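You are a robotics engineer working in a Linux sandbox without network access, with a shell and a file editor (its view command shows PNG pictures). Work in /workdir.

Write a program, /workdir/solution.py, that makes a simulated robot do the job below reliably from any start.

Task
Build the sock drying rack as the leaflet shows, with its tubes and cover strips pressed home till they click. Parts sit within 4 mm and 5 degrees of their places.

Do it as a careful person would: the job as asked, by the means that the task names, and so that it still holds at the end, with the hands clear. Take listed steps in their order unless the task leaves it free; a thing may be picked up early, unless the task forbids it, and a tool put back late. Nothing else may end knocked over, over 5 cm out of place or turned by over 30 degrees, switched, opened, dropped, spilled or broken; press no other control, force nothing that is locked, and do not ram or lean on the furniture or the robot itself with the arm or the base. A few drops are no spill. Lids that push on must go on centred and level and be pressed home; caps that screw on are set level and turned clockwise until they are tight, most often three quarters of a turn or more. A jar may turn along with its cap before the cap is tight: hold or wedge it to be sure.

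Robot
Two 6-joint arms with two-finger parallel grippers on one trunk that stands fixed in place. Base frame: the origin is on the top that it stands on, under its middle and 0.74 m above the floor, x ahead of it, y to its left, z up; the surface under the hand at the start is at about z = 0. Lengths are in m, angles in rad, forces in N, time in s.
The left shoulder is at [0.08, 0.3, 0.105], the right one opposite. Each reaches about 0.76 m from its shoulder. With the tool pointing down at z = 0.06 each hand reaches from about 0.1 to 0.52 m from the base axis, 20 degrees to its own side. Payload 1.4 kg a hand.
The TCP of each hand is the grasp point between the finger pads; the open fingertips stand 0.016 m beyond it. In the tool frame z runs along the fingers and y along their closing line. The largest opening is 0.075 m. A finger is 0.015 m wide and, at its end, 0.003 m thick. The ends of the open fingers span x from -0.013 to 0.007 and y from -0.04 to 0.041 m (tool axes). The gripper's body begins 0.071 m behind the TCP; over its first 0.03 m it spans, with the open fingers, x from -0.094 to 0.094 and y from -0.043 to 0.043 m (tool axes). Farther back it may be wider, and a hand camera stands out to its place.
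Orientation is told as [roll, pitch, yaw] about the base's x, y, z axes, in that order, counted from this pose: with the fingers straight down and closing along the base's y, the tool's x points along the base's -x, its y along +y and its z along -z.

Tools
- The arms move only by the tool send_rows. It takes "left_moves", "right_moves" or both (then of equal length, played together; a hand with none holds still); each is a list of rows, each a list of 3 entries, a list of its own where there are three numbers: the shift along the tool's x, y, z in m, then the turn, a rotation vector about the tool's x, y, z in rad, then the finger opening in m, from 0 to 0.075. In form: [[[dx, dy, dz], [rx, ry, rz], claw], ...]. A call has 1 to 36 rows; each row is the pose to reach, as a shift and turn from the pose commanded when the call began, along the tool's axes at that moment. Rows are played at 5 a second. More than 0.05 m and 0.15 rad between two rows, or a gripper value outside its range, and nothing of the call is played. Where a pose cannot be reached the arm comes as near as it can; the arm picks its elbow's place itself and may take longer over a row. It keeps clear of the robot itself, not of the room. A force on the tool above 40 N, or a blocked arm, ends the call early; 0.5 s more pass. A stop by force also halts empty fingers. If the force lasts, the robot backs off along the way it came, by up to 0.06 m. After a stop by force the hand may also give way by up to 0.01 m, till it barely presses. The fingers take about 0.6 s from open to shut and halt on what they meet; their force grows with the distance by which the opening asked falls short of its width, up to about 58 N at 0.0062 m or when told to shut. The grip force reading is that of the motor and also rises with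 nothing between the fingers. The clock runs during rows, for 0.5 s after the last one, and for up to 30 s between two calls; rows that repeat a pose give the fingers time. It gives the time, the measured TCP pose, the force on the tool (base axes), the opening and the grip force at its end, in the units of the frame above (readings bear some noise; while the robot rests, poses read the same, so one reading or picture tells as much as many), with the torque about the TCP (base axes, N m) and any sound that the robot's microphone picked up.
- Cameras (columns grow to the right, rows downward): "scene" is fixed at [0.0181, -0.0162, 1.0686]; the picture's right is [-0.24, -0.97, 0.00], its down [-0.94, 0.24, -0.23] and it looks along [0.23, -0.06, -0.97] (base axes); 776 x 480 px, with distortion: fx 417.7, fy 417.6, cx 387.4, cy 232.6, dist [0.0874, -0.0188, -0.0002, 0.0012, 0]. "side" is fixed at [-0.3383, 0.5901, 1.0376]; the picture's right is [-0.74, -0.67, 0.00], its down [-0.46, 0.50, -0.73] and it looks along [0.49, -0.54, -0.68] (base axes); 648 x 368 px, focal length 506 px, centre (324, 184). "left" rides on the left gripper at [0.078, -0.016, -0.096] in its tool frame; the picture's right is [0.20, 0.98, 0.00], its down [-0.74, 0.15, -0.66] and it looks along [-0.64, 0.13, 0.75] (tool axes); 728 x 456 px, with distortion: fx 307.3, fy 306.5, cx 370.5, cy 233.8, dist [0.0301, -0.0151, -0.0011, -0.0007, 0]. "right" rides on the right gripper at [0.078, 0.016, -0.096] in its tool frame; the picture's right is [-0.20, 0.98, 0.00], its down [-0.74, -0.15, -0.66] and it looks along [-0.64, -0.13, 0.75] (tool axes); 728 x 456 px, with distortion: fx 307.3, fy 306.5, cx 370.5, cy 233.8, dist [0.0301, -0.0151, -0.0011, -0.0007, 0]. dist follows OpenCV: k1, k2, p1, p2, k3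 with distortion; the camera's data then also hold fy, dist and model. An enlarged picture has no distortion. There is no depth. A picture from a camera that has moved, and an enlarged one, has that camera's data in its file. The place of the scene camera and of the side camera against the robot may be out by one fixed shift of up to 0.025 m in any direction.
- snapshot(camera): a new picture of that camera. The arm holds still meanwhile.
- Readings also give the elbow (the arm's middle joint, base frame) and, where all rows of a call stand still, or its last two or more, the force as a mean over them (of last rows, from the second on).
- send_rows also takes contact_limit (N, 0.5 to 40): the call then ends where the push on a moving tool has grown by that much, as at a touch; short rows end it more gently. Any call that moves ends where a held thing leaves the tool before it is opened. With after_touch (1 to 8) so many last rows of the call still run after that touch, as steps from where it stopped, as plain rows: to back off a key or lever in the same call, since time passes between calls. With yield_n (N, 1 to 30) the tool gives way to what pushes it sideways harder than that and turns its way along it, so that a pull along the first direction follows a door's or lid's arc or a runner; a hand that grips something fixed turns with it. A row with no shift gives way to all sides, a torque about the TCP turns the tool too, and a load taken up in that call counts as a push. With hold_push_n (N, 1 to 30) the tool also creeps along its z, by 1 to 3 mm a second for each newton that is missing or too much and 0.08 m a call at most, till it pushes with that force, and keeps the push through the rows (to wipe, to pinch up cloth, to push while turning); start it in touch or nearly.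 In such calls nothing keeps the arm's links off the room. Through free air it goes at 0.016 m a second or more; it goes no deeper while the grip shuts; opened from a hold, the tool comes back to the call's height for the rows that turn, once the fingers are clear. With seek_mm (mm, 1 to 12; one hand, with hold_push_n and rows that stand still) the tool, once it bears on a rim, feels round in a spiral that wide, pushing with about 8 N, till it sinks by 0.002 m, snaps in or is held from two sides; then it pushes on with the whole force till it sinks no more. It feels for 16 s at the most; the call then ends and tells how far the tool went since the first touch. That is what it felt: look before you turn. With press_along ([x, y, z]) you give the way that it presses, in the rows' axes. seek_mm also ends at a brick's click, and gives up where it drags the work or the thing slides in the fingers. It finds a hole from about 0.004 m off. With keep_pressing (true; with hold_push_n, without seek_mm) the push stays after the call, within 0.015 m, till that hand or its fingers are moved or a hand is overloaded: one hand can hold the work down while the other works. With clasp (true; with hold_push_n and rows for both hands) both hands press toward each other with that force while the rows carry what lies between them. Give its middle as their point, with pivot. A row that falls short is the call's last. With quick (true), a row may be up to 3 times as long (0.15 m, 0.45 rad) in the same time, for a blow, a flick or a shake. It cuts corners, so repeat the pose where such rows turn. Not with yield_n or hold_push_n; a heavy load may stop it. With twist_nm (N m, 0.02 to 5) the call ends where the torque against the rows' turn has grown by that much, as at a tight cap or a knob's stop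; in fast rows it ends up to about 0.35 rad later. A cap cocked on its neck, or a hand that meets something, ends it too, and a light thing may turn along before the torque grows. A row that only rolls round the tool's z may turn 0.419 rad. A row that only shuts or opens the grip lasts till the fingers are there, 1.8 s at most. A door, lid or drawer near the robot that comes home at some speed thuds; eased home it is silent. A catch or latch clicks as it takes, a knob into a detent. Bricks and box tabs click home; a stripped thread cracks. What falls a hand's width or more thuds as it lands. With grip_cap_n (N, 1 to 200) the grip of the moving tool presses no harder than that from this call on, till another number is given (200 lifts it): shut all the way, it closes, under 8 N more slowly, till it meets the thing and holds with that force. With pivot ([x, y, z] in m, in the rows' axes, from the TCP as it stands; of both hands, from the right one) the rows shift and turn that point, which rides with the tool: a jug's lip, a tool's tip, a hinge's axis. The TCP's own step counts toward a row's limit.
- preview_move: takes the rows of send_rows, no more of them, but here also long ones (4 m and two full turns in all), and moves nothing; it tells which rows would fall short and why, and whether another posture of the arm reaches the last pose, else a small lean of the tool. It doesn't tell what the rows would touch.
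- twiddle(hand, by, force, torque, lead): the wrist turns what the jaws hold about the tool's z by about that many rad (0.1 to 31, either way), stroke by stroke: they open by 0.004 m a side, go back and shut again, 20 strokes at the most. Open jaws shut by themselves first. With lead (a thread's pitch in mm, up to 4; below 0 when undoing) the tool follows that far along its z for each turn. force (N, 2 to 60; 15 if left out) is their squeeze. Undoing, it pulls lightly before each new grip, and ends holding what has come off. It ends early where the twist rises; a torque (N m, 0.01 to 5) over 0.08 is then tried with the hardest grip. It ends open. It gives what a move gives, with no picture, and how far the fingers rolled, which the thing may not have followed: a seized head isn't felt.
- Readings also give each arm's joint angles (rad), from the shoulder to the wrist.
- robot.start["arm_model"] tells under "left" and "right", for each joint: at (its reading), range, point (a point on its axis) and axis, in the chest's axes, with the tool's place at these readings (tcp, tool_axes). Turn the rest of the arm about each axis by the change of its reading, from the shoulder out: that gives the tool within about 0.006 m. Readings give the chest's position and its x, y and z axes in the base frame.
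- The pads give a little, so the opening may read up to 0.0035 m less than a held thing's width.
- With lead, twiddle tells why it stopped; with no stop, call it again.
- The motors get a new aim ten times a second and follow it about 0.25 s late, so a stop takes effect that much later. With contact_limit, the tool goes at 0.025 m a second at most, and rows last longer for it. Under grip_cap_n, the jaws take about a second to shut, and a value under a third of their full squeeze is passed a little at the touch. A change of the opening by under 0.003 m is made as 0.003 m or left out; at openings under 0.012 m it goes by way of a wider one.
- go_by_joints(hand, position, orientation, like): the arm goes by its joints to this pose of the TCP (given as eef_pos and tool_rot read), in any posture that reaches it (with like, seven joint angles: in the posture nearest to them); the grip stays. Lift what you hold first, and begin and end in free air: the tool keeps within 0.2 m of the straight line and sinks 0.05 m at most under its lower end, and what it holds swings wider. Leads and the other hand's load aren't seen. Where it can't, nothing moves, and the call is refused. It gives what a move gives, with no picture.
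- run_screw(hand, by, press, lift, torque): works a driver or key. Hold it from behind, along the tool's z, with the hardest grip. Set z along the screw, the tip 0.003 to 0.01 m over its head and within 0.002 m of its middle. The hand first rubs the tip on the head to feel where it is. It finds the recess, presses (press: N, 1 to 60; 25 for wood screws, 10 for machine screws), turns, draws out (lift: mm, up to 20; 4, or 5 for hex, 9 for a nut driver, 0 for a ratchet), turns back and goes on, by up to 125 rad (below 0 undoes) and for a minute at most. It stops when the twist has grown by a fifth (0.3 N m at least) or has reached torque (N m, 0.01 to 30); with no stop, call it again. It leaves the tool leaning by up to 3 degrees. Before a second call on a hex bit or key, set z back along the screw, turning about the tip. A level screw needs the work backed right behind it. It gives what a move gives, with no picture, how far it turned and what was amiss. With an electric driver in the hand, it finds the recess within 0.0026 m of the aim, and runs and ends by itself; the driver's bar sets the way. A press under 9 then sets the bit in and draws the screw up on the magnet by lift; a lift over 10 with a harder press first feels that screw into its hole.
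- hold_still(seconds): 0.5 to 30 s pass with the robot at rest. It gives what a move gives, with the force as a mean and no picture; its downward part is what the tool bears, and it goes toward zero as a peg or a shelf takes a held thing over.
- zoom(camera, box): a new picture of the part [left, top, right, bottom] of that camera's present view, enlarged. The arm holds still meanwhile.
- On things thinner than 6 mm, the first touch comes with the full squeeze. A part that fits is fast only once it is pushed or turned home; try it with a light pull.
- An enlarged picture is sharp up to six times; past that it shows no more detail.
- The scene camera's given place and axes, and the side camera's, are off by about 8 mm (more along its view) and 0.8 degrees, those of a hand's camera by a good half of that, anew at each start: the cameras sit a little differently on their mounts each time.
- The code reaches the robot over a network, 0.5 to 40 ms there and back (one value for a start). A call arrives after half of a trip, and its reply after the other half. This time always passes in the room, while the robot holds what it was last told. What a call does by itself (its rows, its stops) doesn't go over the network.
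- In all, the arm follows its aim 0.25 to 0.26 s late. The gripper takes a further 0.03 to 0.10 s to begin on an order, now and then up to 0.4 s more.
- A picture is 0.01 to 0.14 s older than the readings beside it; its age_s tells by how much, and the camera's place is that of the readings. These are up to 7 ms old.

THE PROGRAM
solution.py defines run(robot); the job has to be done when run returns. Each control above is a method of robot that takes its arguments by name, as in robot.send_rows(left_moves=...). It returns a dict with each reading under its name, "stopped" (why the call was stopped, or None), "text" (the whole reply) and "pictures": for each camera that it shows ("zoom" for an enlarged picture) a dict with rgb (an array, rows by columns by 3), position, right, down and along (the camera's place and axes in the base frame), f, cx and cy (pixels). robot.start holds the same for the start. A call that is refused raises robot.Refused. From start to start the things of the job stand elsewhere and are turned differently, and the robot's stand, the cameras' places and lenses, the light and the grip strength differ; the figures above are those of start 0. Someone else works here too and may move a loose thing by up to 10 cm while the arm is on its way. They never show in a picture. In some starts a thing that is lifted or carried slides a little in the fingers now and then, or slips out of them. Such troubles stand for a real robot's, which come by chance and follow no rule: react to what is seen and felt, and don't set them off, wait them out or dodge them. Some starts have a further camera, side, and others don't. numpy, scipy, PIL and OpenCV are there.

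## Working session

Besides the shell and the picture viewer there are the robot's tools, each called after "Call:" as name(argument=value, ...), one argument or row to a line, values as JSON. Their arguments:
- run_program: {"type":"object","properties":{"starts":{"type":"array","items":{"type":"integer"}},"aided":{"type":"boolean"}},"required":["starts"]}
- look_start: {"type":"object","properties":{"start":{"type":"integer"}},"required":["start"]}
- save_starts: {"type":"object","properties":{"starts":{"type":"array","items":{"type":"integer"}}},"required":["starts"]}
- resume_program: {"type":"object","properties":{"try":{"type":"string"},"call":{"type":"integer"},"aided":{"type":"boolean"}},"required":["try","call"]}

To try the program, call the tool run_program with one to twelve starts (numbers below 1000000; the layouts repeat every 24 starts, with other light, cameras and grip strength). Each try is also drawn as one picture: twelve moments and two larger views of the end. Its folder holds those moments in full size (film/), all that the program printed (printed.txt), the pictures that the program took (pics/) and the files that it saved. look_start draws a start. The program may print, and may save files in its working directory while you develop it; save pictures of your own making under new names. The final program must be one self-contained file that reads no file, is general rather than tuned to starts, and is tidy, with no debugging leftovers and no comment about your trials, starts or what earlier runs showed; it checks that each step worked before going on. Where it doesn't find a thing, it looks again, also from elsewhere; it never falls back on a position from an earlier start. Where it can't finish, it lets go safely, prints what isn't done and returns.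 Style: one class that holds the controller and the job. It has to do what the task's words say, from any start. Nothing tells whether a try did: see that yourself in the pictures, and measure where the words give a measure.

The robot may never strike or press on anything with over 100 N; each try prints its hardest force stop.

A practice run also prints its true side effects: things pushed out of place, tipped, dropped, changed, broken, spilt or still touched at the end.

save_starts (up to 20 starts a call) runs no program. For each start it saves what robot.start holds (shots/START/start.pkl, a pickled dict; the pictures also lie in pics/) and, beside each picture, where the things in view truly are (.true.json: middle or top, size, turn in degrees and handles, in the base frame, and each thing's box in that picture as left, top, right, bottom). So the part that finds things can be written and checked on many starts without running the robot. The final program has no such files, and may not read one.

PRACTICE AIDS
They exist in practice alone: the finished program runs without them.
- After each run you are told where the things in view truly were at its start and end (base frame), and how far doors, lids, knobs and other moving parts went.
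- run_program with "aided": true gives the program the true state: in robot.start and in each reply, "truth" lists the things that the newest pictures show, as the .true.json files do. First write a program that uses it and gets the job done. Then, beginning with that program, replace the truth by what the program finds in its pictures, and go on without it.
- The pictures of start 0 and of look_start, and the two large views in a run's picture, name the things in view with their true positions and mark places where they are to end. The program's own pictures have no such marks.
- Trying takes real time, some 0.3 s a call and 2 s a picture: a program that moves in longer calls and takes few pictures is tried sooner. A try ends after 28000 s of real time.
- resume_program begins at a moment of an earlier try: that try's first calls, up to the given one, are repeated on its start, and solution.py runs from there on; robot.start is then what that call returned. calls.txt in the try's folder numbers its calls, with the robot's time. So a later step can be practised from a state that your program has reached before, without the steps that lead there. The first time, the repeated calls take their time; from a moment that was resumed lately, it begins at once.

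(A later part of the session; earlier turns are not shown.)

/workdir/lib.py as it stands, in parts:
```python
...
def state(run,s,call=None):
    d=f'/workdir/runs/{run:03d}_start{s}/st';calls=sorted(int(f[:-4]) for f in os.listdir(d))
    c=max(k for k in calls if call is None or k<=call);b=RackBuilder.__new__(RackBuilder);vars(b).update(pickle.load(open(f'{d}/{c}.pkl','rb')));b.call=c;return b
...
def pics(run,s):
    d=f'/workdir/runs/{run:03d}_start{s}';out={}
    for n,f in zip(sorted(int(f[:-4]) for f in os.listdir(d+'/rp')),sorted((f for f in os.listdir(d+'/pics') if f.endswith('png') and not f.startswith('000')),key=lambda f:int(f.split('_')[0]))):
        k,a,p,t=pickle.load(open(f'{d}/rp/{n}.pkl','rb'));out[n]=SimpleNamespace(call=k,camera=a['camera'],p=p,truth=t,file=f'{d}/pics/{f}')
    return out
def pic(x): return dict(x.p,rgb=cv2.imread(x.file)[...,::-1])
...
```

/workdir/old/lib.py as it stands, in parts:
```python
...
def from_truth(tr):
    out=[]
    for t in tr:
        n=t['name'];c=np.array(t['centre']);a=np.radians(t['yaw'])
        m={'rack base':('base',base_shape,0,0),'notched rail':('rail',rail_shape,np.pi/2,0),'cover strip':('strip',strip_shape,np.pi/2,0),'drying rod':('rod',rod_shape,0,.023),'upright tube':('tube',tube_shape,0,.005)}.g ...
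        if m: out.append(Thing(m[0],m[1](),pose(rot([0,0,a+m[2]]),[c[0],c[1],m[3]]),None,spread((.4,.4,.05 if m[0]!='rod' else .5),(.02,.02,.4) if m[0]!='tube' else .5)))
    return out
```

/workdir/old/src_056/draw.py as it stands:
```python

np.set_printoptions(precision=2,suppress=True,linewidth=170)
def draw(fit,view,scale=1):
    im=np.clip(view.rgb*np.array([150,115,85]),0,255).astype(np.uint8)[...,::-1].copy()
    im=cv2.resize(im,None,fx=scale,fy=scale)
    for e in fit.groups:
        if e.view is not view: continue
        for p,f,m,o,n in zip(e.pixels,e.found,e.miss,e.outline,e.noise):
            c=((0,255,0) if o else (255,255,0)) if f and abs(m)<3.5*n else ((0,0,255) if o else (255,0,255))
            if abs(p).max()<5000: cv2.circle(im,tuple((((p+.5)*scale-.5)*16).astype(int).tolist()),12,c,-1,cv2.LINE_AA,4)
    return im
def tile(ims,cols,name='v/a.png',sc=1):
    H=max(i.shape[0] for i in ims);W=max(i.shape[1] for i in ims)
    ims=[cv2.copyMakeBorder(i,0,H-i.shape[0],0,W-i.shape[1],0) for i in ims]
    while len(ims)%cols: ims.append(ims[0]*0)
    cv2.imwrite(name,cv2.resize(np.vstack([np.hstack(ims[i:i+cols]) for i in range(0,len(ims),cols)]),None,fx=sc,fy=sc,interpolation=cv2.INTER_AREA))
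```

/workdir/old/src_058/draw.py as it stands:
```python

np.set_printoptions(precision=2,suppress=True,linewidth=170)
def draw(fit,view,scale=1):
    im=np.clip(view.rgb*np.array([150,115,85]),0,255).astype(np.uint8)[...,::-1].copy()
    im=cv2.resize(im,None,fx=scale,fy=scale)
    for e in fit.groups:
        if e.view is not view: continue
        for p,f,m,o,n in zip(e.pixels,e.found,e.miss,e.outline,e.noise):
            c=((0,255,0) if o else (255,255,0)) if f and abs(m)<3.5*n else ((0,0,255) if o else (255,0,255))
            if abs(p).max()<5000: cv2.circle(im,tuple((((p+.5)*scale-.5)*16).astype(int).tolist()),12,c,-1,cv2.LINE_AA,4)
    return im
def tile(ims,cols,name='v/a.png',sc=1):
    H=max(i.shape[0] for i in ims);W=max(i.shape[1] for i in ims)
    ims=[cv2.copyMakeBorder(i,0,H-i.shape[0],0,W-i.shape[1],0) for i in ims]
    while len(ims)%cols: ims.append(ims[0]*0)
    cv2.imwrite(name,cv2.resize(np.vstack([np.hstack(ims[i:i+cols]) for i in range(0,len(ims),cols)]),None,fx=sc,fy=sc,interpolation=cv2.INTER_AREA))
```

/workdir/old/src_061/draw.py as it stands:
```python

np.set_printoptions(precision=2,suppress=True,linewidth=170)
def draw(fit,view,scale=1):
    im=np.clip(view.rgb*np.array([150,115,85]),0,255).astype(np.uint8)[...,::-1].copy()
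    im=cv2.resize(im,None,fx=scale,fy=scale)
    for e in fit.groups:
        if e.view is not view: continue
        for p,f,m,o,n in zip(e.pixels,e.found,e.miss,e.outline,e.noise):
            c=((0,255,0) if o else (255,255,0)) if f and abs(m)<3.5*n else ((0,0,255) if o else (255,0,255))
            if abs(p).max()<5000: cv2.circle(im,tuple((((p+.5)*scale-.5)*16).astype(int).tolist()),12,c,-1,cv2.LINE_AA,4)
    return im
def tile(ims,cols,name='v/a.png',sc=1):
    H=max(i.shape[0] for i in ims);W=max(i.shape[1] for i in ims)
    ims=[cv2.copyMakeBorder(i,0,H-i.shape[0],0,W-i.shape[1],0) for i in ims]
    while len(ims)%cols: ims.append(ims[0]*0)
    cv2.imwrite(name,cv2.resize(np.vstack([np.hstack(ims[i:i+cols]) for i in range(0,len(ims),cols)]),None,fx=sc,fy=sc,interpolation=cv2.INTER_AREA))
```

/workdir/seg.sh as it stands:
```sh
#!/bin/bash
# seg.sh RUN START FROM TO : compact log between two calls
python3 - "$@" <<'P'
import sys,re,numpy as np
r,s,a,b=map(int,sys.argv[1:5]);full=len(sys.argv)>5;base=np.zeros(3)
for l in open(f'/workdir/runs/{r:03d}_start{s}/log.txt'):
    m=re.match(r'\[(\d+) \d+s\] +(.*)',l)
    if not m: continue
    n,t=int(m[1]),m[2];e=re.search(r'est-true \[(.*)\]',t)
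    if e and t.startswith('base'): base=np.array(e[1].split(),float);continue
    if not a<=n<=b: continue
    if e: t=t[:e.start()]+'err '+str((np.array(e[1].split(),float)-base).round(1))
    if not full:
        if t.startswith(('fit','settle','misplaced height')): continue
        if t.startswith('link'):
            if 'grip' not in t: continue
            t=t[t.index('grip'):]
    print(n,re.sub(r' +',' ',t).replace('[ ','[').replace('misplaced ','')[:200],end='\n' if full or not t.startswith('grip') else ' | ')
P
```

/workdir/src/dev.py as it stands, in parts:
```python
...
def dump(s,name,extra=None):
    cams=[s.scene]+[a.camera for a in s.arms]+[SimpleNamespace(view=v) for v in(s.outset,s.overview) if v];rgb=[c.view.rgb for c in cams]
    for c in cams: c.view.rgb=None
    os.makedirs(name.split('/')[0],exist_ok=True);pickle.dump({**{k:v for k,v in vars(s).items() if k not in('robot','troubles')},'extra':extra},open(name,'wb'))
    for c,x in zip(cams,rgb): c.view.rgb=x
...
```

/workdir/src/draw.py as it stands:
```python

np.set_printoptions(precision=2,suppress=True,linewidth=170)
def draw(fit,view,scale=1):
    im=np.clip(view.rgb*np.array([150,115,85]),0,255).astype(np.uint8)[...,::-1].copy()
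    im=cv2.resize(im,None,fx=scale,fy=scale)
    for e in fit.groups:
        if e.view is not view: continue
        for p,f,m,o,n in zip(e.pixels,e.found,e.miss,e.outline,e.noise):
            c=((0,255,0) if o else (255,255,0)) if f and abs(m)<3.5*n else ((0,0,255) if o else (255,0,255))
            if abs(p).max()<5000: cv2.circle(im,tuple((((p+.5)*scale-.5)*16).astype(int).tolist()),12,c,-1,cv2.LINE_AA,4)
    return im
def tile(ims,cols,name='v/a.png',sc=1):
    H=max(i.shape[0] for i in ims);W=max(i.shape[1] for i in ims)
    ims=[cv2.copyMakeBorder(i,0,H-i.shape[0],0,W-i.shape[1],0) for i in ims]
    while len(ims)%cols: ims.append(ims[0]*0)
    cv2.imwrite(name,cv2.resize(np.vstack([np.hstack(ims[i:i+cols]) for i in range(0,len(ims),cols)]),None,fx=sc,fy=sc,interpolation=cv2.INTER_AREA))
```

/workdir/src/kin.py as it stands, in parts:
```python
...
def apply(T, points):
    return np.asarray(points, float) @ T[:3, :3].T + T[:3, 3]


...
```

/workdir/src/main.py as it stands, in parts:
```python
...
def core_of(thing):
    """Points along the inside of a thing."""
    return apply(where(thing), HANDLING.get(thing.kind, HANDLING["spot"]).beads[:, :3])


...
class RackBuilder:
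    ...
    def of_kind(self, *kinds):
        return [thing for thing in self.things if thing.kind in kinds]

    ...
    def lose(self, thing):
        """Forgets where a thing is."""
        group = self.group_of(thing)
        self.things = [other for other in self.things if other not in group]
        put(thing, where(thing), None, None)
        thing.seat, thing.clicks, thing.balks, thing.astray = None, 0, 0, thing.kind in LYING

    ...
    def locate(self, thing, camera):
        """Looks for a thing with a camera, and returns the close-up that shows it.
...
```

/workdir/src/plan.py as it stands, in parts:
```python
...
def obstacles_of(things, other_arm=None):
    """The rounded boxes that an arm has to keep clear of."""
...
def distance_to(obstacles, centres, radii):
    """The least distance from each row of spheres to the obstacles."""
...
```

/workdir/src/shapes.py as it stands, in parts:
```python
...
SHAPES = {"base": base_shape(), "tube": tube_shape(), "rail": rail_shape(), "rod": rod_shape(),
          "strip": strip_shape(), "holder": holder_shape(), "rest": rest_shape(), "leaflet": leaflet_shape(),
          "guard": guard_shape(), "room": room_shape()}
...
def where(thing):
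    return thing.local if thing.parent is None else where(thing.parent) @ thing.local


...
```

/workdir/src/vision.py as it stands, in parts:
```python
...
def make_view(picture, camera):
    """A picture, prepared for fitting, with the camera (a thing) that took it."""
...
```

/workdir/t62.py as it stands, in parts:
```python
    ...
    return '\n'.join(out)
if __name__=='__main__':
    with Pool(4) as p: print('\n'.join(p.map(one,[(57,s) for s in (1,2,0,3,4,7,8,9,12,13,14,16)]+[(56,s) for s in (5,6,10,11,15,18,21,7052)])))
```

View /workdir/runs/061_start7215/film.png

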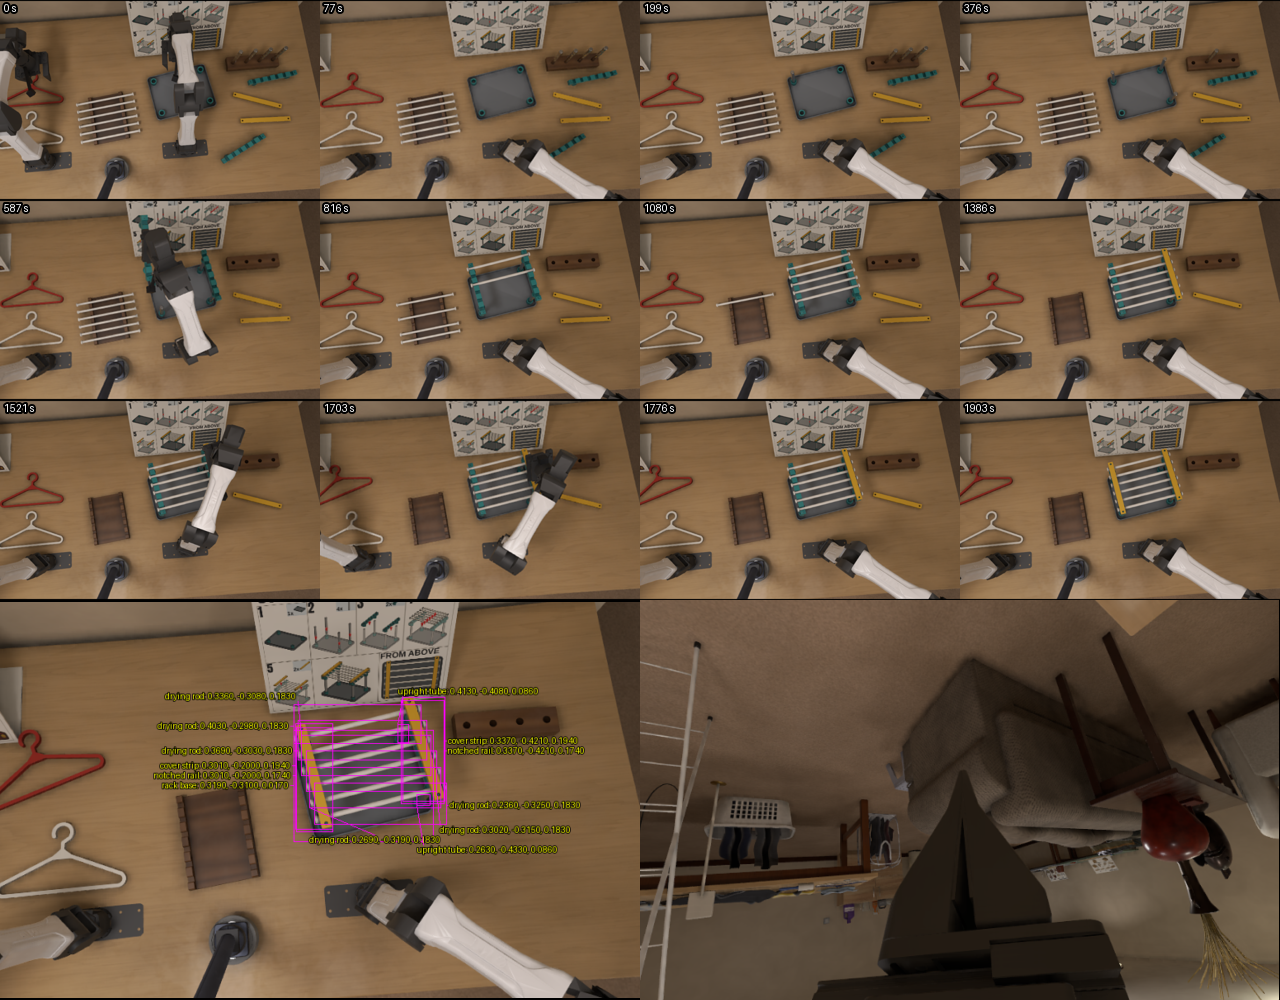

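View /workdir/runs/061_start7212/film.png

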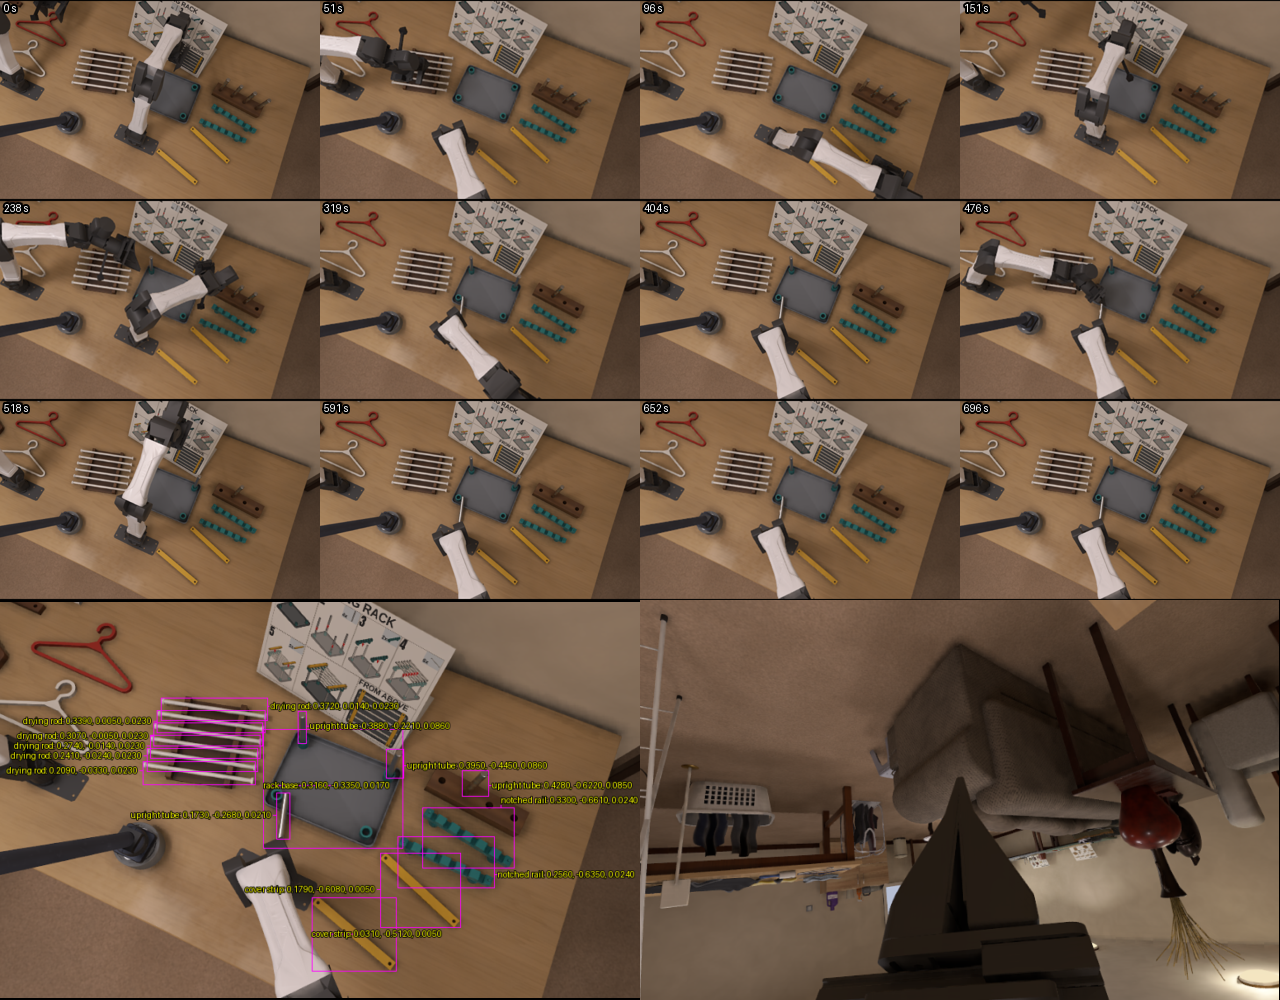

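```bash
cd /workdir && ./seg.sh 61 7215 815 850 | grep -v "^8.. base\|glide\|settle" | cut -c1-200 | head -50; echo ------; ./seg.sh 61 7212 150 236 full | grep -v "base true\|link" | cut -c1-220 | head -120
```

```text
815 !! TURNED to left gap 0.0189 grasp [81.7 0. 17.3]
815 ==== PLACE strip [352.3 140.8 0. ] [352.3 140.8 0. ]
815 turn [0. 0. 180.] q [-54. 79. 115. 120. 1. 27.] guard [142.9]
819 watcher True [135.1 -98.8 229.2] [0.8 -0.2 2. 0.4 -0.7 0.3]
822 grip [1.5 0.1 -1.3 10.3 -0.3 1.8] | 822 strip true [366. 148. 52.] tilt 2 err [4.9 -0.9 -1.1]
826 grip [0.6 -0. -0.6 11. -4.7 0.2] | 826 strip true [364. 156. 22.] tilt 0 err [4.2 2.4 1. ]
826 line_up strip [-0.1 3.4 17.3 0.8 4.3 18.8]
829 press 6 [0.6 0.1 0.4 -0. -4.4 0.6] F [-0.05, 0.53, 2.58]
832 grip [0.9 -0. -1. 13.6 -5. -0.5] | 832 strip true [365. 153. 5.] tilt 0 err [3.8 1.6 -0.2]
832 insert strip [0.9 0. -0.5 0.9 0. 0.1]
832 inserted
838 strip true [365. 153. 5.] tilt 0 err [4.8 0.4 -1.2]
838 ==== LAID strip [-2.2 -0.5 3.8]
844 ==== PICK right strip [354.2 139.6 3.8] grasp [0. 0. 17.5] 45.0
844 turn [0. 0. -19.5] q [85. 90. 102. 80. -73. -111.] guard [223.3]
844 !! wide 46
850 ALIGN strip strip [0. 0. 0. -0. 0. -10.5]
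850 hits 306.9
850 hits 306.9
850 strip true [365. 153. 5.] tilt 0 err [5. 0.7 -2.4]
850 pick strip [0.3 0.4 -1.2 0.2 0.3 -1.2]
------
150 fit 45 right: holder 1.00/20 tube 0.99/150 | scene: holder 0.58/37 rail 0.96/28 tube 1.00/5
150 holder true [425. -652. 16.] tilt 0 err [0. -0.2 0. ]
150 tube true [421. -683. 153.] tilt 1 err [-1.1 -0.3 -0.8]
150 ==== PLACE tube [-112. 76. 6.] [240. -440.4 6. ]
150 turn [0. 0. -84.] q [-97. -44. 234. 82. -60. -100.] guard [69.6]
151 STOPPED stopped in row 24 (right hand): the held thing left the tool; the commanded pose is now the measured one
151 TEXT send_rows ['heard: thud', 'stopped in row 24 (right hand): the held thing left the tool; the commanded pose is now the measured one']
152 !! TROUBLE RuntimeError: stopped in row 24 (right hand): the held thing left the tool; the commanded pose is now the measured one IN ['assemble', 'advance', 'place', 'travel', '_dropping', 'play']
153 !! LOSE tube [254. -438.2 176. ]
157 fit 46 scene: base 0.94/217 holder 0.92/118 rail 0.95/342 rod 0.97/637 strip 1.00/454 tube 0.98/341
157 base [0.1 -0. 0. -0. 0.1 0.3]
158 fit 47 scene: base 0.96/211 tube 0.96/223
158 base [-0.1 -0. 0. 0.1 -0.2 -0.4]
160 fit 48 scene: tube 0.00/111
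160 tube [0. 0. 0. 0. 0. -0.]
160 try tube 0.0 [240. -440.4 86. ]
161 fit 49 scene: tube 0.25/110
161 tube [-0.4 -0.8 0. 4.5 6.7 0. ]
161 try tube 0.25 [234.9 -216.4 86. ]
162 fit 50 scene: tube 0.08/111
162 tube [-0. 0. -0. 0. 0. 0.]
162 try tube 0.08 [419.1 -673.9 85.1]
163 ALIGN tube tube [-12. 0. 0. 0. 0. 0.]
163 fit 51 scene: tube 0.83/94
163 tube [2.5 -1.3 -0.1 0.5 -0. 0.1]
163 fit 52 scene: tube 0.67/136
163 tube [4. -0. -0.1 -0.6 0.1 -0.4]
163 try tube 0 [380.7 -436.3 110.6]
164 ALIGN tube tube [-12. -6. 0. 0. 0. 0.]
164 fit 53 scene: tube 0.86/94
164 tube [3.5 1.7 -0. 1.6 0.8 -0.2]
164 fit 54 scene: tube 0.71/143
164 tube [0.4 0.3 -0.1 -0.9 3.3 -0. ]
164 try tube 0 [372. -219.5 108.3]
165 ALIGN tube tube [-12. 0. 0. 0. 0. 0.]
165 fit 55 scene: tube 0.70/145
165 tube [-1. -0.5 -0. -5.9 0.1 0.1]
165 fit 56 scene: tube 0.72/145
165 tube [-1.3 -1. -0. -3.1 -0.4 -0. ]
165 try tube 0.72 [198.2 -263.3 80. ]
166 ALIGN tube tube [-12. 3. 0. 0. 0. 0.]
166 fit 57 scene: tube 0.13/107
166 tube [-0.4 -0.2 -0. 1.7 -0.1 -0. ]
166 fit 58 scene: tube 0.08/145
166 tube [-1. -0.7 -0. -15.1 0.1 -0. ]
166 try tube 0.08 [416.8 -550.6 94.3]
167 ALIGN tube tube [-12. 0. 0. 0. 0. 0.]
167 fit 59 scene: tube 0.17/107
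167 tube [0.6 0.9 0. -0.5 0.1 0. ]
167 fit 60 scene: tube 0.15/144
167 tube [-3. 2.2 -0. 4.4 -0.1 -0.1]
167 try tube 0.15 [391. -719.1 111.4]
168 ALIGN tube tube [12. 9. 0. 0. 0. 0.]
168 fit 61 scene: tube 0.64/144
168 tube [0.4 3.2 -0. 7. -2.5 0. ]
168 fit 62 scene: tube 0.63/145
168 tube [0.2 0.3 -0. -8.4 -2.2 -0.1]
168 try tube 0.63 [184.8 -267.4 80. ]
169 ALIGN tube tube [0. 0. -39. -0. -125.7 0. ]
169 fit 63 scene: tube 0.42/24
169 tube [1.5 0. 0.4 6.9 -6.7 0. ]
169 fit 64 scene: tube 0.23/143
169 tube [-2.6 -0.1 -1.9 42. -9.1 0. ]
169 try tube 0.23 [407.6 -681.4 37.8]
170 ALIGN tube tube [-12. 0. 36. -0. -125.7 0. ]
170 fit 65 scene: tube 0.46/104
170 tube [0.8 -0. -3.2 -20.1 -0.7 0. ]
170 fit 66 scene: tube 0.48/105
170 tube [-0.5 -0. -0.4 -3.8 4.6 -0. ]
170 try tube 0 [473. -187.2 9.9]
171 ALIGN tube tube [-6. 0. -27. 0. -94.2 0. ]
171 fit 67 scene: tube 0.17/77
171 tube [-1.1 -0. -3.4 -1.5 -6.1 -0. ]
171 fit 68 scene: tube 0.12/144
171 tube [-1. 0. 2.5 1.5 15.8 0. ]
171 try tube 0.12 [389.2 -720.5 41.6]
172 ALIGN tube tube [15. 0. 45. 0. -125.7 -0. ]
172 fit 69 scene: tube 0.69/110
172 tube [1.3 0. -3.3 -43.9 -15.9 -0. ]
172 fit 70 scene: tube 0.70/111
172 tube [0. 0. -1.7 -24.3 -1.3 -0. ]
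172 try tube 0 [498.8 -427.3 13.4]
173 ALIGN tube tube [6. 0. -0. 0. 31.4 0. ]
173 fit 71 scene: tube 0.84/61
173 tube [-0.2 -0. -1.3 -3.6 28.5 0. ]
173 fit 72 scene: tube 0.82/61
173 tube [4.6 0. -1.6 -0.9 -27.4 0. ]
173 try tube 0 [172.6 -263.4 23. ]
174 ALIGN tube tube [9. 0. 30. -0. 62.8 0. ]
174 fit 73 scene: tube 0.27/114
174 tube [-0.1 0. -2.5 -18. -4.4 0.1]
174 fit 74 scene: tube 0.30/142
174 tube [0.2 0. 0.6 7.6 -5.1 -0. ]
174 try tube 0.3 [427.9 -255. 40.9]
175 ALIGN tube tube [-15. -0. -42. 0. -125.7 0. ]
175 fit 75 scene: tube 0.20/75
175 tube [-1.5 -0. -1.8 3.4 -22.4 0. ]
175 fit 76 scene: tube 0.16/140
175 tube [-0.3 0. 0.9 2.3 20.8 -0. ]
175 try tube 0.16 [399.5 -682. 39.6]
176 ALIGN tube tube [-15. 0. -6. -0. -62.8 0. ]
176 fit 77 scene: tube 0.21/54
176 tube [-2.9 -0. 0.3 -9.1 34. 0. ]
176 fit 78 scene: tube 0.16/127
176 tube [-1. -0. 1.4 5.1 -13.9 -0. ]
176 try tube 0.16 [428. -591.9 40.4]
177 ALIGN tube tube [12. 0. -30. -0. -125.7 -0. ]
177 fit 79 scene: tube 0.18/98
177 tube [1.5 0. 4.2 7.5 -5. -0. ]
177 fit 80 scene: tube 0.18/145
177 tube [-0.7 0. 1.3 14.8 -0.8 -0. ]
177 try tube 0.18 [464.2 -562.4 38.2]
178 ALIGN tube tube [12. 0. 0. 0. -125.7 0. ]
178 fit 81 scene: tube 0.45/102
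178 tube [2.1 -0. -0.8 4.4 1.7 -0. ]
178 fit 82 scene: tube 0.42/120
178 tube [1.1 0. -3. -33.8 -14.5 -0. ]
178 try tube 0.42 [224. -237.3 44. ]
179 ALIGN tube tube [-3. 0. -45. -0. -94.2 0. ]
179 fit 83 scene: tube 0.27/89
```

```bash
cd /workdir && sed -n 157,203p src/shapes.py; cat > t71.py <<'E'
from lib import *
P=pics(61,7215)
sel=[n for n,x in P.items() if 812<=n<=868 and x.camera=='scene']
print([(n,P[n].call) for n in sel])
ims=[cv2.resize(cv2.imread(P[n].file),(388,240)) for n in sel]
for n,i in zip(sel,ims): cv2.putText(i,str(n),(5,20),0,.7,(255,255,255),2)
while len(ims)%4: ims.append(ims[0]*0)
cv2.imwrite('v/a.png',np.vstack([np.hstack(ims[i:i+4]) for i in range(0,len(ims),4)]))
E
python3 t71.py
```

```text
def body_shape(eye_level):
    """The arms' feet and the camera's pole. A camera that sits on the pole, instead of above it, looks past it."""
    pieces = bulk((-0.012, 0, 0), (-0.012, 0, 1.5), 0.035) + bulk((-0.012, 0, 0), (-0.012, 0, 0.02), 0.055)
    pieces += hull(corners_of((-0.03, -0.02, 0), (0.01, 0.02, POLE_HEIGHT if eye_level > POLE_HEIGHT else 0.1)))
    for x, y, z in ARM_FOOT.values():
        pieces += bulk((x, y, 0), (x + 0.005, y, z), 0.05) + bulk((x - 0.038, y - 0.1, 0), (x + 0.038, y + 0.1, 0.02))
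    return make_shape(pieces)


def guard_shape():
    """What the robot's own check keeps the hands away from."""
    pieces = bulk((-0.014, 0, 0), (-0.014, 0, 1.5), 0.006) + bulk((-0.033, 0, 0), (-0.033, 0, 0.032), 0.06)
    for _, y, _ in ARM_FOOT.values():
        pieces += bulk((0.036, y, 0.104), (0.036, y, 0.144), 0.044) + bulk((0.053, y, 0), (0.053, y, 0.075), 0.032)
        pieces += bulk((-0.006, y - 0.082, 0), (0.07, y + 0.082, 0.046), 0.015)
    return make_shape(pieces)


def room_shape():
    """The table and the wall behind it."""
    return make_shape(bulk((-2, -2, -1), (2, 2, -0.002)) + bulk((0.76, -2, 0), (1, 2, 2)))


def finger_shape(side):
    """A finger, in the tool's frame when the hand is shut."""
    outline = np.array([(-43.3, 0.9, -31.7), (-15.5, -0.9, -0.9), (-3.4, -0.9, 12.7), (6.5, -0.8, 13),
                        (7.5, 1.6, 12.9), (7.7, 6.3, -14.1), (8, 20.9, -50)])
    waist = [(8, 0.3, -14), (-27.3, -0.1, -14), (-26, 5, -14), outline[5]]
    root = [(9, 3, -60), (8, 21, -60), (-66, 2.5, -57), (-66, 20, -57), outline[0], outline[6]]
    heel = [(x, y, z) for y in (4, 22) for x, z in ((-48, -36), (-96, -52), (-96, -60), (-48, -60))]
    scale = np.array([1, side, 1]) * 1e-3
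    pieces = sum((hull(np.array(part) * scale, DARK) for part in ([*outline[1:5], *waist], waist + root, heel)), [])
    return make_shape(sum((line(a * scale, b * scale, DARK, 0.0025) for a, b in zip(outline, outline[1:])), pieces))


def link_shapes(eye):
    """What hides the view on each link of an arm, and on its tool with the camera at `eye`."""
    extents = {0: [((-0.04, -0.04, -0.105), (0.05, 0.04, 0.04))],
               1: [((-0.035, -0.04, 0), (0.035, 0.04, 0.3))],
               2: [((-0.095, -0.05, -0.04), (0.035, 0.05, 0.08)), ((-0.09, -0.036, 0.08), (-0.03, 0.036, 0.28))],
               3: [((-0.08, -0.036, -0.03), (0.035, 0.036, 0.11))],
               6: [((-0.096, -0.048, -0.088), (0.008, 0.048, -0.06)), ((-0.092, -0.032, -0.2), (-0.012, 0.032, -0.088)),
                   ((-0.02, eye[1] - 0.008, -0.125), (0.07, eye[1] + 0.008, -0.108)),
                   (eye + (-0.01, -0.016, -0.03), eye + (0.028, 0.016, 0.008))]}
    return {link: make_shape(sum((hull(corners_of(*ends)) for ends in boxes), [])) for link, boxes in extents.items()}


[(821, 'zoom'), (825, 'zoom'), (831, 'zoom'), (837, 'zoom'), (843, 'snapshot'), (844, 'zoom'), (850, 'zoom'), (862, 'zoom'), (866, 'zoom')]
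```

View /workdir/v/a.png

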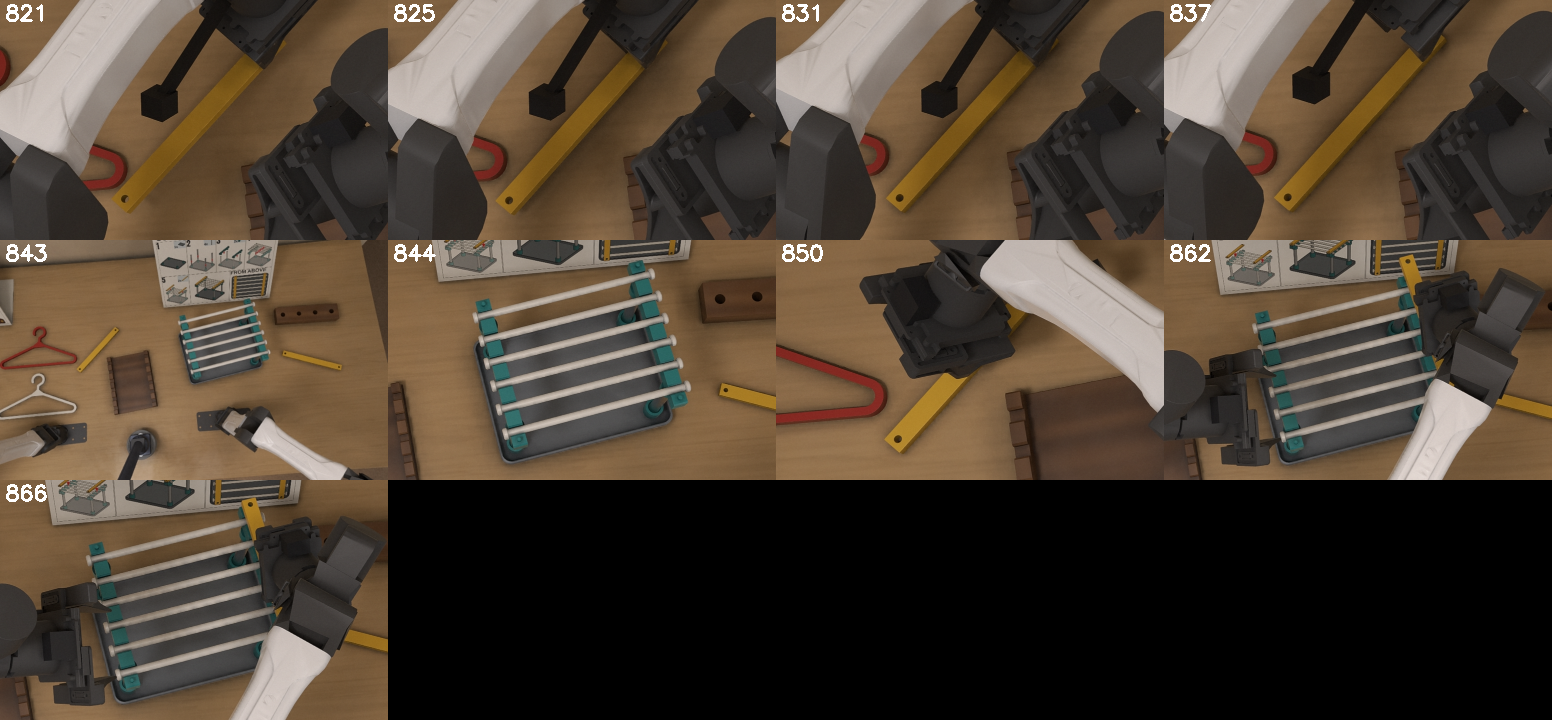

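```bash
cd /workdir && ./seg.sh 61 7215 844 862 full | grep -v "base true\|fit " | cut -c1-260; grep -E "^(84[5-9]|85[0-9]|86[0-1]) " runs/061_start7215/joints.txt | cut -c1-250; sed -n 845,862p runs/061_start7215/calls.txt | tr '\n' ';'; cat > t71.py <<'E'
from lib import *
P=pics(61,7215)
sel=[843,849]+[n for n,x in P.items() if n>866 and x.camera=='scene' and x.call=='snapshot'][:1]
print(sel)
ims=[cv2.resize(cv2.imread(P[n].file),(776,480)) for n in sel]
for n,i in zip(sel,ims): cv2.putText(i,str(n),(5,20),0,.7,(255,255,255),2)
while len(ims)%2: ims.append(ims[0]*0)
cv2.imwrite('v/a.png',np.vstack([np.hstack(ims[i:i+2]) for i in range(0,len(ims),2)]))
for n in sel: print(n,[(t['name'],t['centre']) for t in P[n].truth or [] if 'hanger' in t['name']])
E
python3 t71.py
```

```text
844 ==== PICK right strip [354.2 139.6 3.8] grasp [0. 0. 17.5] 45.0
844 turn [0. 0. -19.5] q [85. 90. 102. 80. -73. -111.] guard [223.3]
844 !! wide 46
848 settle [-0.4 -1.7 -2.4 -3.8 2.3 -1.1]
850 link [1.3 0.3 -0.7 0.2 2.6 0.7] strip [0.1 -0.4 -1.2 -0.4 0.1 0.6]
850 ALIGN strip strip [0. 0. 0. -0. 0. -10.5]
850 link [1.6 0.2 -0.4 0.4 2.8 0.8] strip [0. -0.2 -0.4 -0.3 -0.1 10.5]
850 hits 306.9
850 hits 306.9
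850 strip true [365. 153. 5.] tilt 0 err [5. 0.7 -2.4]
850 pick strip [0.3 0.4 -1.2 0.2 0.3 -1.2]
854 glide [-1.1 -0.5 -1.8 -1.1 2.5 -0.4] F [-4.5, -4.9, 1.6] gap 0.0459 trail [-6.8 -1.2 -4.8] [-2.2 -0.9 -0.6] [0.9 1.2 1.3] [1.2 1.2 1.3]
856 glide [1.5 -0.9 -4.5 -3.2 5.1 -2.6] F [-3.5, -4.3, -2.4] gap 0.0192
856 ==== PLACE strip [-0. 0. 39.] [320.5 -434.2 189.1]
856 turn [0. 0. 0.] q [-61. -30. 187. 92. -51. -68.] guard [146.3]
860 watcher True [202.6 -71.6 323.3] [-1.2 0.4 0.7 1. 0.2 0.4]
847 right pick/travel/_dropping - -2.2967 0.1334 0.9557 1.3823 -0.0171 0.0112 0.8449 0.8857 0.8563 0.9725 -0.7329 -1.1162 0.0 0.004 0.005 0.001 0.001 0.0 0.8487 0.8644 0.8375 0.9946 -0.7199 -1.0999
848 right settle/shake/_dropping - 0.8487 0.8644 0.8375 0.9946 -0.7199 -1.0999 0.8449 0.8857 0.8563 0.9725 -0.7329 -1.1162 0.0 0.004 0.005 0.001 0.001 0.0 0.8435 0.8847 0.8781 0.9665 -0.7314 -1.117
851 right seize/glide/_dropping - 0.8435 0.8847 0.8781 0.9665 -0.7314 -1.117 0.8559 0.9228 1.0194 0.7828 -0.743 -1.0994 -0.0008 0.0011 0.0151 -0.0032 0.0013 -0.0005 0.8502 0.8939 1.0061 0.8053 -0.7311 -1.1112
852 right seize/glide/_dropping - 0.8502 0.8939 1.0061 0.8053 -0.7311 -1.1112 0.8545 0.9323 1.0261 0.7783 -0.7448 -1.1003 -0.0008 0.0011 0.0151 -0.0032 0.0013 -0.0005 0.8502 0.9031 1.0128 0.7955 -0.7309 -1.108
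853 right seize/glide/_dropping - 0.8502 0.9031 1.0128 0.7955 -0.7309 -1.108 0.8531 0.9345 1.0274 0.7816 -0.7466 -1.1037 -0.0008 0.0011 0.0151 -0.0032 0.0013 -0.0005 0.8503 0.9033 1.0246 0.7925 -0.7312 -1.1088
854 right seize/glide/_dropping - 0.8503 0.9033 1.0246 0.7925 -0.7312 -1.1088 0.8516 0.9365 1.0193 0.7873 -0.7483 -1.1065 -0.0008 0.0011 0.0151 -0.0032 0.0013 -0.0005 0.8492 0.9034 1.026 0.7916 -0.7338 -1.1103
855 right pick/seize/_dropping - 0.8492 0.9034 1.026 0.7916 -0.7338 -1.1103 0.85 0.9023 1.0109 0.7948 -0.7351 -1.1098 -0.0008 0.0011 0.0151 -0.0032 0.0013 -0.0005 0.8489 0.9029 1.0231 0.7986 -0.7384 -1.1119
856 right lift/glide/_dropping strip 0.8489 0.9029 1.0231 0.7986 -0.7384 -1.1119 0.8447 0.9047 0.8383 0.9849 -0.7434 -1.1213 -0.0008 0.0011 0.0151 -0.0032 0.0013 -0.0005 0.8435 0.8996 0.8755 0.9573 -0.7409 -1.1147
858 right place/travel/_dropping strip 0.8435 0.8996 0.8755 0.9573 -0.7409 -1.1147 -0.6045 -0.2508 1.6516 1.0773 -0.5055 -0.6814 0.0 0.004 0.005 0.001 0.001 0.0 -0.6 -0.2331 1.6414 1.0805 -0.5205 -0.6955
860 left post_watcher/travel/_dropping - 2.2993 0.1644 0.942 1.3941 -0.0011 0.0147 -1.1949 0.474 0.6257 0.9943 0.264 0.4188 0.0 0.004 0.005 0.001 0.001 0.0 -1.1931 0.4415 0.6566 0.9985 0.2472 0.4014
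845 1621.1 s send_rows;846 1626.2 s send_rows;847 1629.1 s send_rows;848 1633.2 s send_rows;849 1633.3 s snapshot;850 1633.3 s zoom;851 1635.3 s send_rows;852 1636.2 s send_rows;853 1637.1 s send_rows;854 1638.0 s send_rows;855 1639.2 s send_rows;856 1640.9 s send_rows;857 1648.7 s send_rows;858 1649.4 s send_rows;859 1655.4 s send_rows;860 1661.8 s send_rows;861 1661.8 s snapshot;862 1661.8 s zoom;[843, 849, 894]
843 []
849 []
894 []
```

View /workdir/v/a.png

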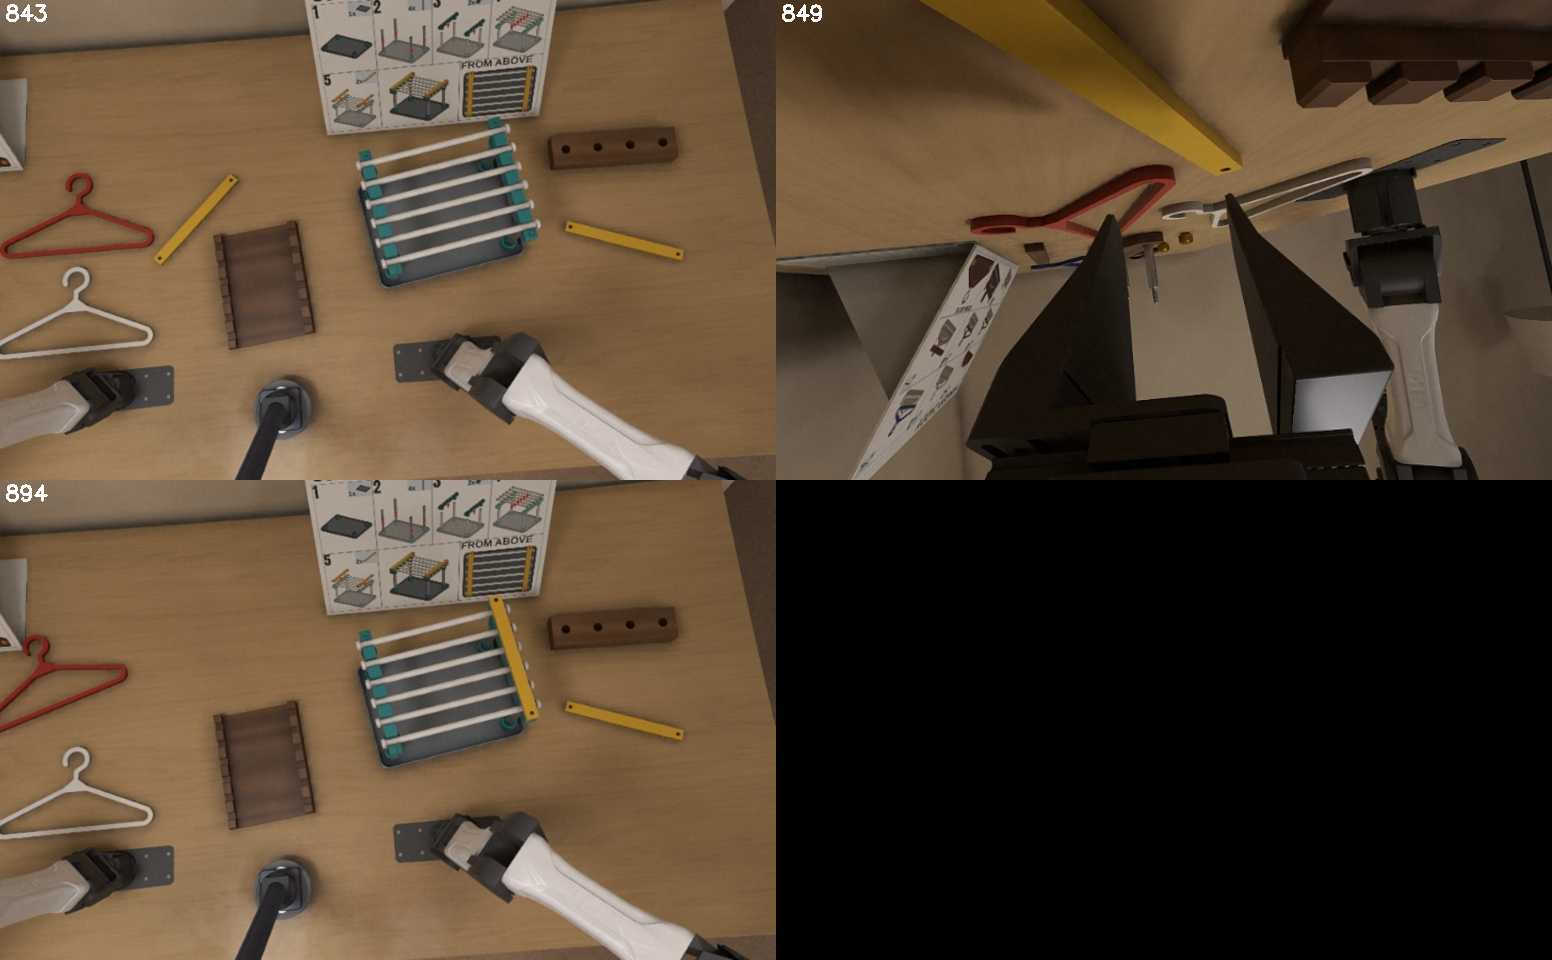

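```bash
cd /workdir && nproc; cat > t72.py <<'E'
# replays every scene-camera search for a fallen part; lists the candidates that touch the robot's bulk
from lib import *
import glob,re,multiprocessing as mp
np.set_printoptions(precision=0,suppress=True)
NAMES={'rail':('notched rail',.0235),'strip':('cover strip',.005),'rod':('drying rod',0),'tube':('upright tube',.08)}
def cases():
    for f in sorted(glob.glob('runs/0[4-6]*/log.txt')):
        r,s=map(int,re.findall(r'\d+',f));lost=False
        if not os.path.isdir(f[:-7]+'rp') or not os.path.isdir(f[:-7]+'st'): continue
        st={int(x[:-4]) for x in os.listdir(f[:-7]+'st')};k=0
        for l in open(f):
            if '!! LOSE' in l: lost=True
            m=re.match(r'\[(\d+) \d+s\] +locate (tube|rail|rod|strip) True',l)
            if m and lost and int(m[1]) in st and k<3: k+=1;yield r,s,int(m[1]),m[2]
def go(c):
    r,s,call,kind=c
    try:
        b=state(r,s,call);P=pics(r,s)
        n0=max(n for n,x in P.items() if n<=call and x.call=='snapshot')
        if P[n0].camera!='scene': return c,None
        S=pic(P[n0]);Z=[P[n] for n in P if n0<n<=call];size=np.array(S['rgb'].shape[1::-1])/2
        def mid(z): k=S['f']/z['f'];return np.array([S['cx'],S['cy']])+(size-[z['cx'],z['cy']])*k
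        class R:
            Refused=KeyError
            def snapshot(r,camera): return dict(text='',pictures={'scene':S})
            def zoom(r,camera,box):
                m=np.reshape(box,(2,2)).mean(0);z=min(Z,key=lambda z:np.linalg.norm(mid(z.p)-m));return dict(text='',pictures={'zoom':pic(z)})
        for t in b.kit:
            t.shape=SHAPES[t.kind];t.balks=getattr(t,'balks',0)
        b.robot=R();b.in_vain=[]
        first=[n for n,x in P.items() if x.call=='snapshot' and x.camera=='scene' and n>30][0];b.outset=make_view(pic(P[first]),b.scene)
        parts=[t for t in b.of_kind(kind) if t.astray and not t.clicks]
        if not parts: return c,None
        p=b.part if b.part in parts else parts[0]
        truth=[t['centre'] for x in [P[n0]]+Z for t in x.truth or [] if t['name']==NAMES[kind][0]]
        out=[];f=b.try_out;b.is_impossible=lambda core:False
        def g(t,cam,fr):
            x=f(t,cam,fr);m=apply(where(t),[0,0,NAMES[kind][1]]);d=min([np.linalg.norm(m-c) for c in truth]+[9])
            w=[np.mean(distance_to(obstacles_of([o]),core_of(t)[:,None],0)<0.001) for o in [b.body]+b.of_kind('leaflet')]
            out.append((x[0],d,*w,m*1000));return x
        b.try_out=g;b.lose(p);b.snapshot(b.scene);b.locate(p,b.scene)
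        return c,out
    except Exception as e: return c,repr(e)
if __name__=='__main__':
    C=list(cases());print(len(C),flush=True)
    with mp.Pool(int(sys.argv[1])) as pool: res=pool.map(go,C,1)
    pickle.dump(res,open('t72.pkl','wb'))
E
time timeout 560 python3 t72.py $(nproc)
```

```text
2
80
real	2m33.982s
user	4m36.597s
sys	0m7.279s
```

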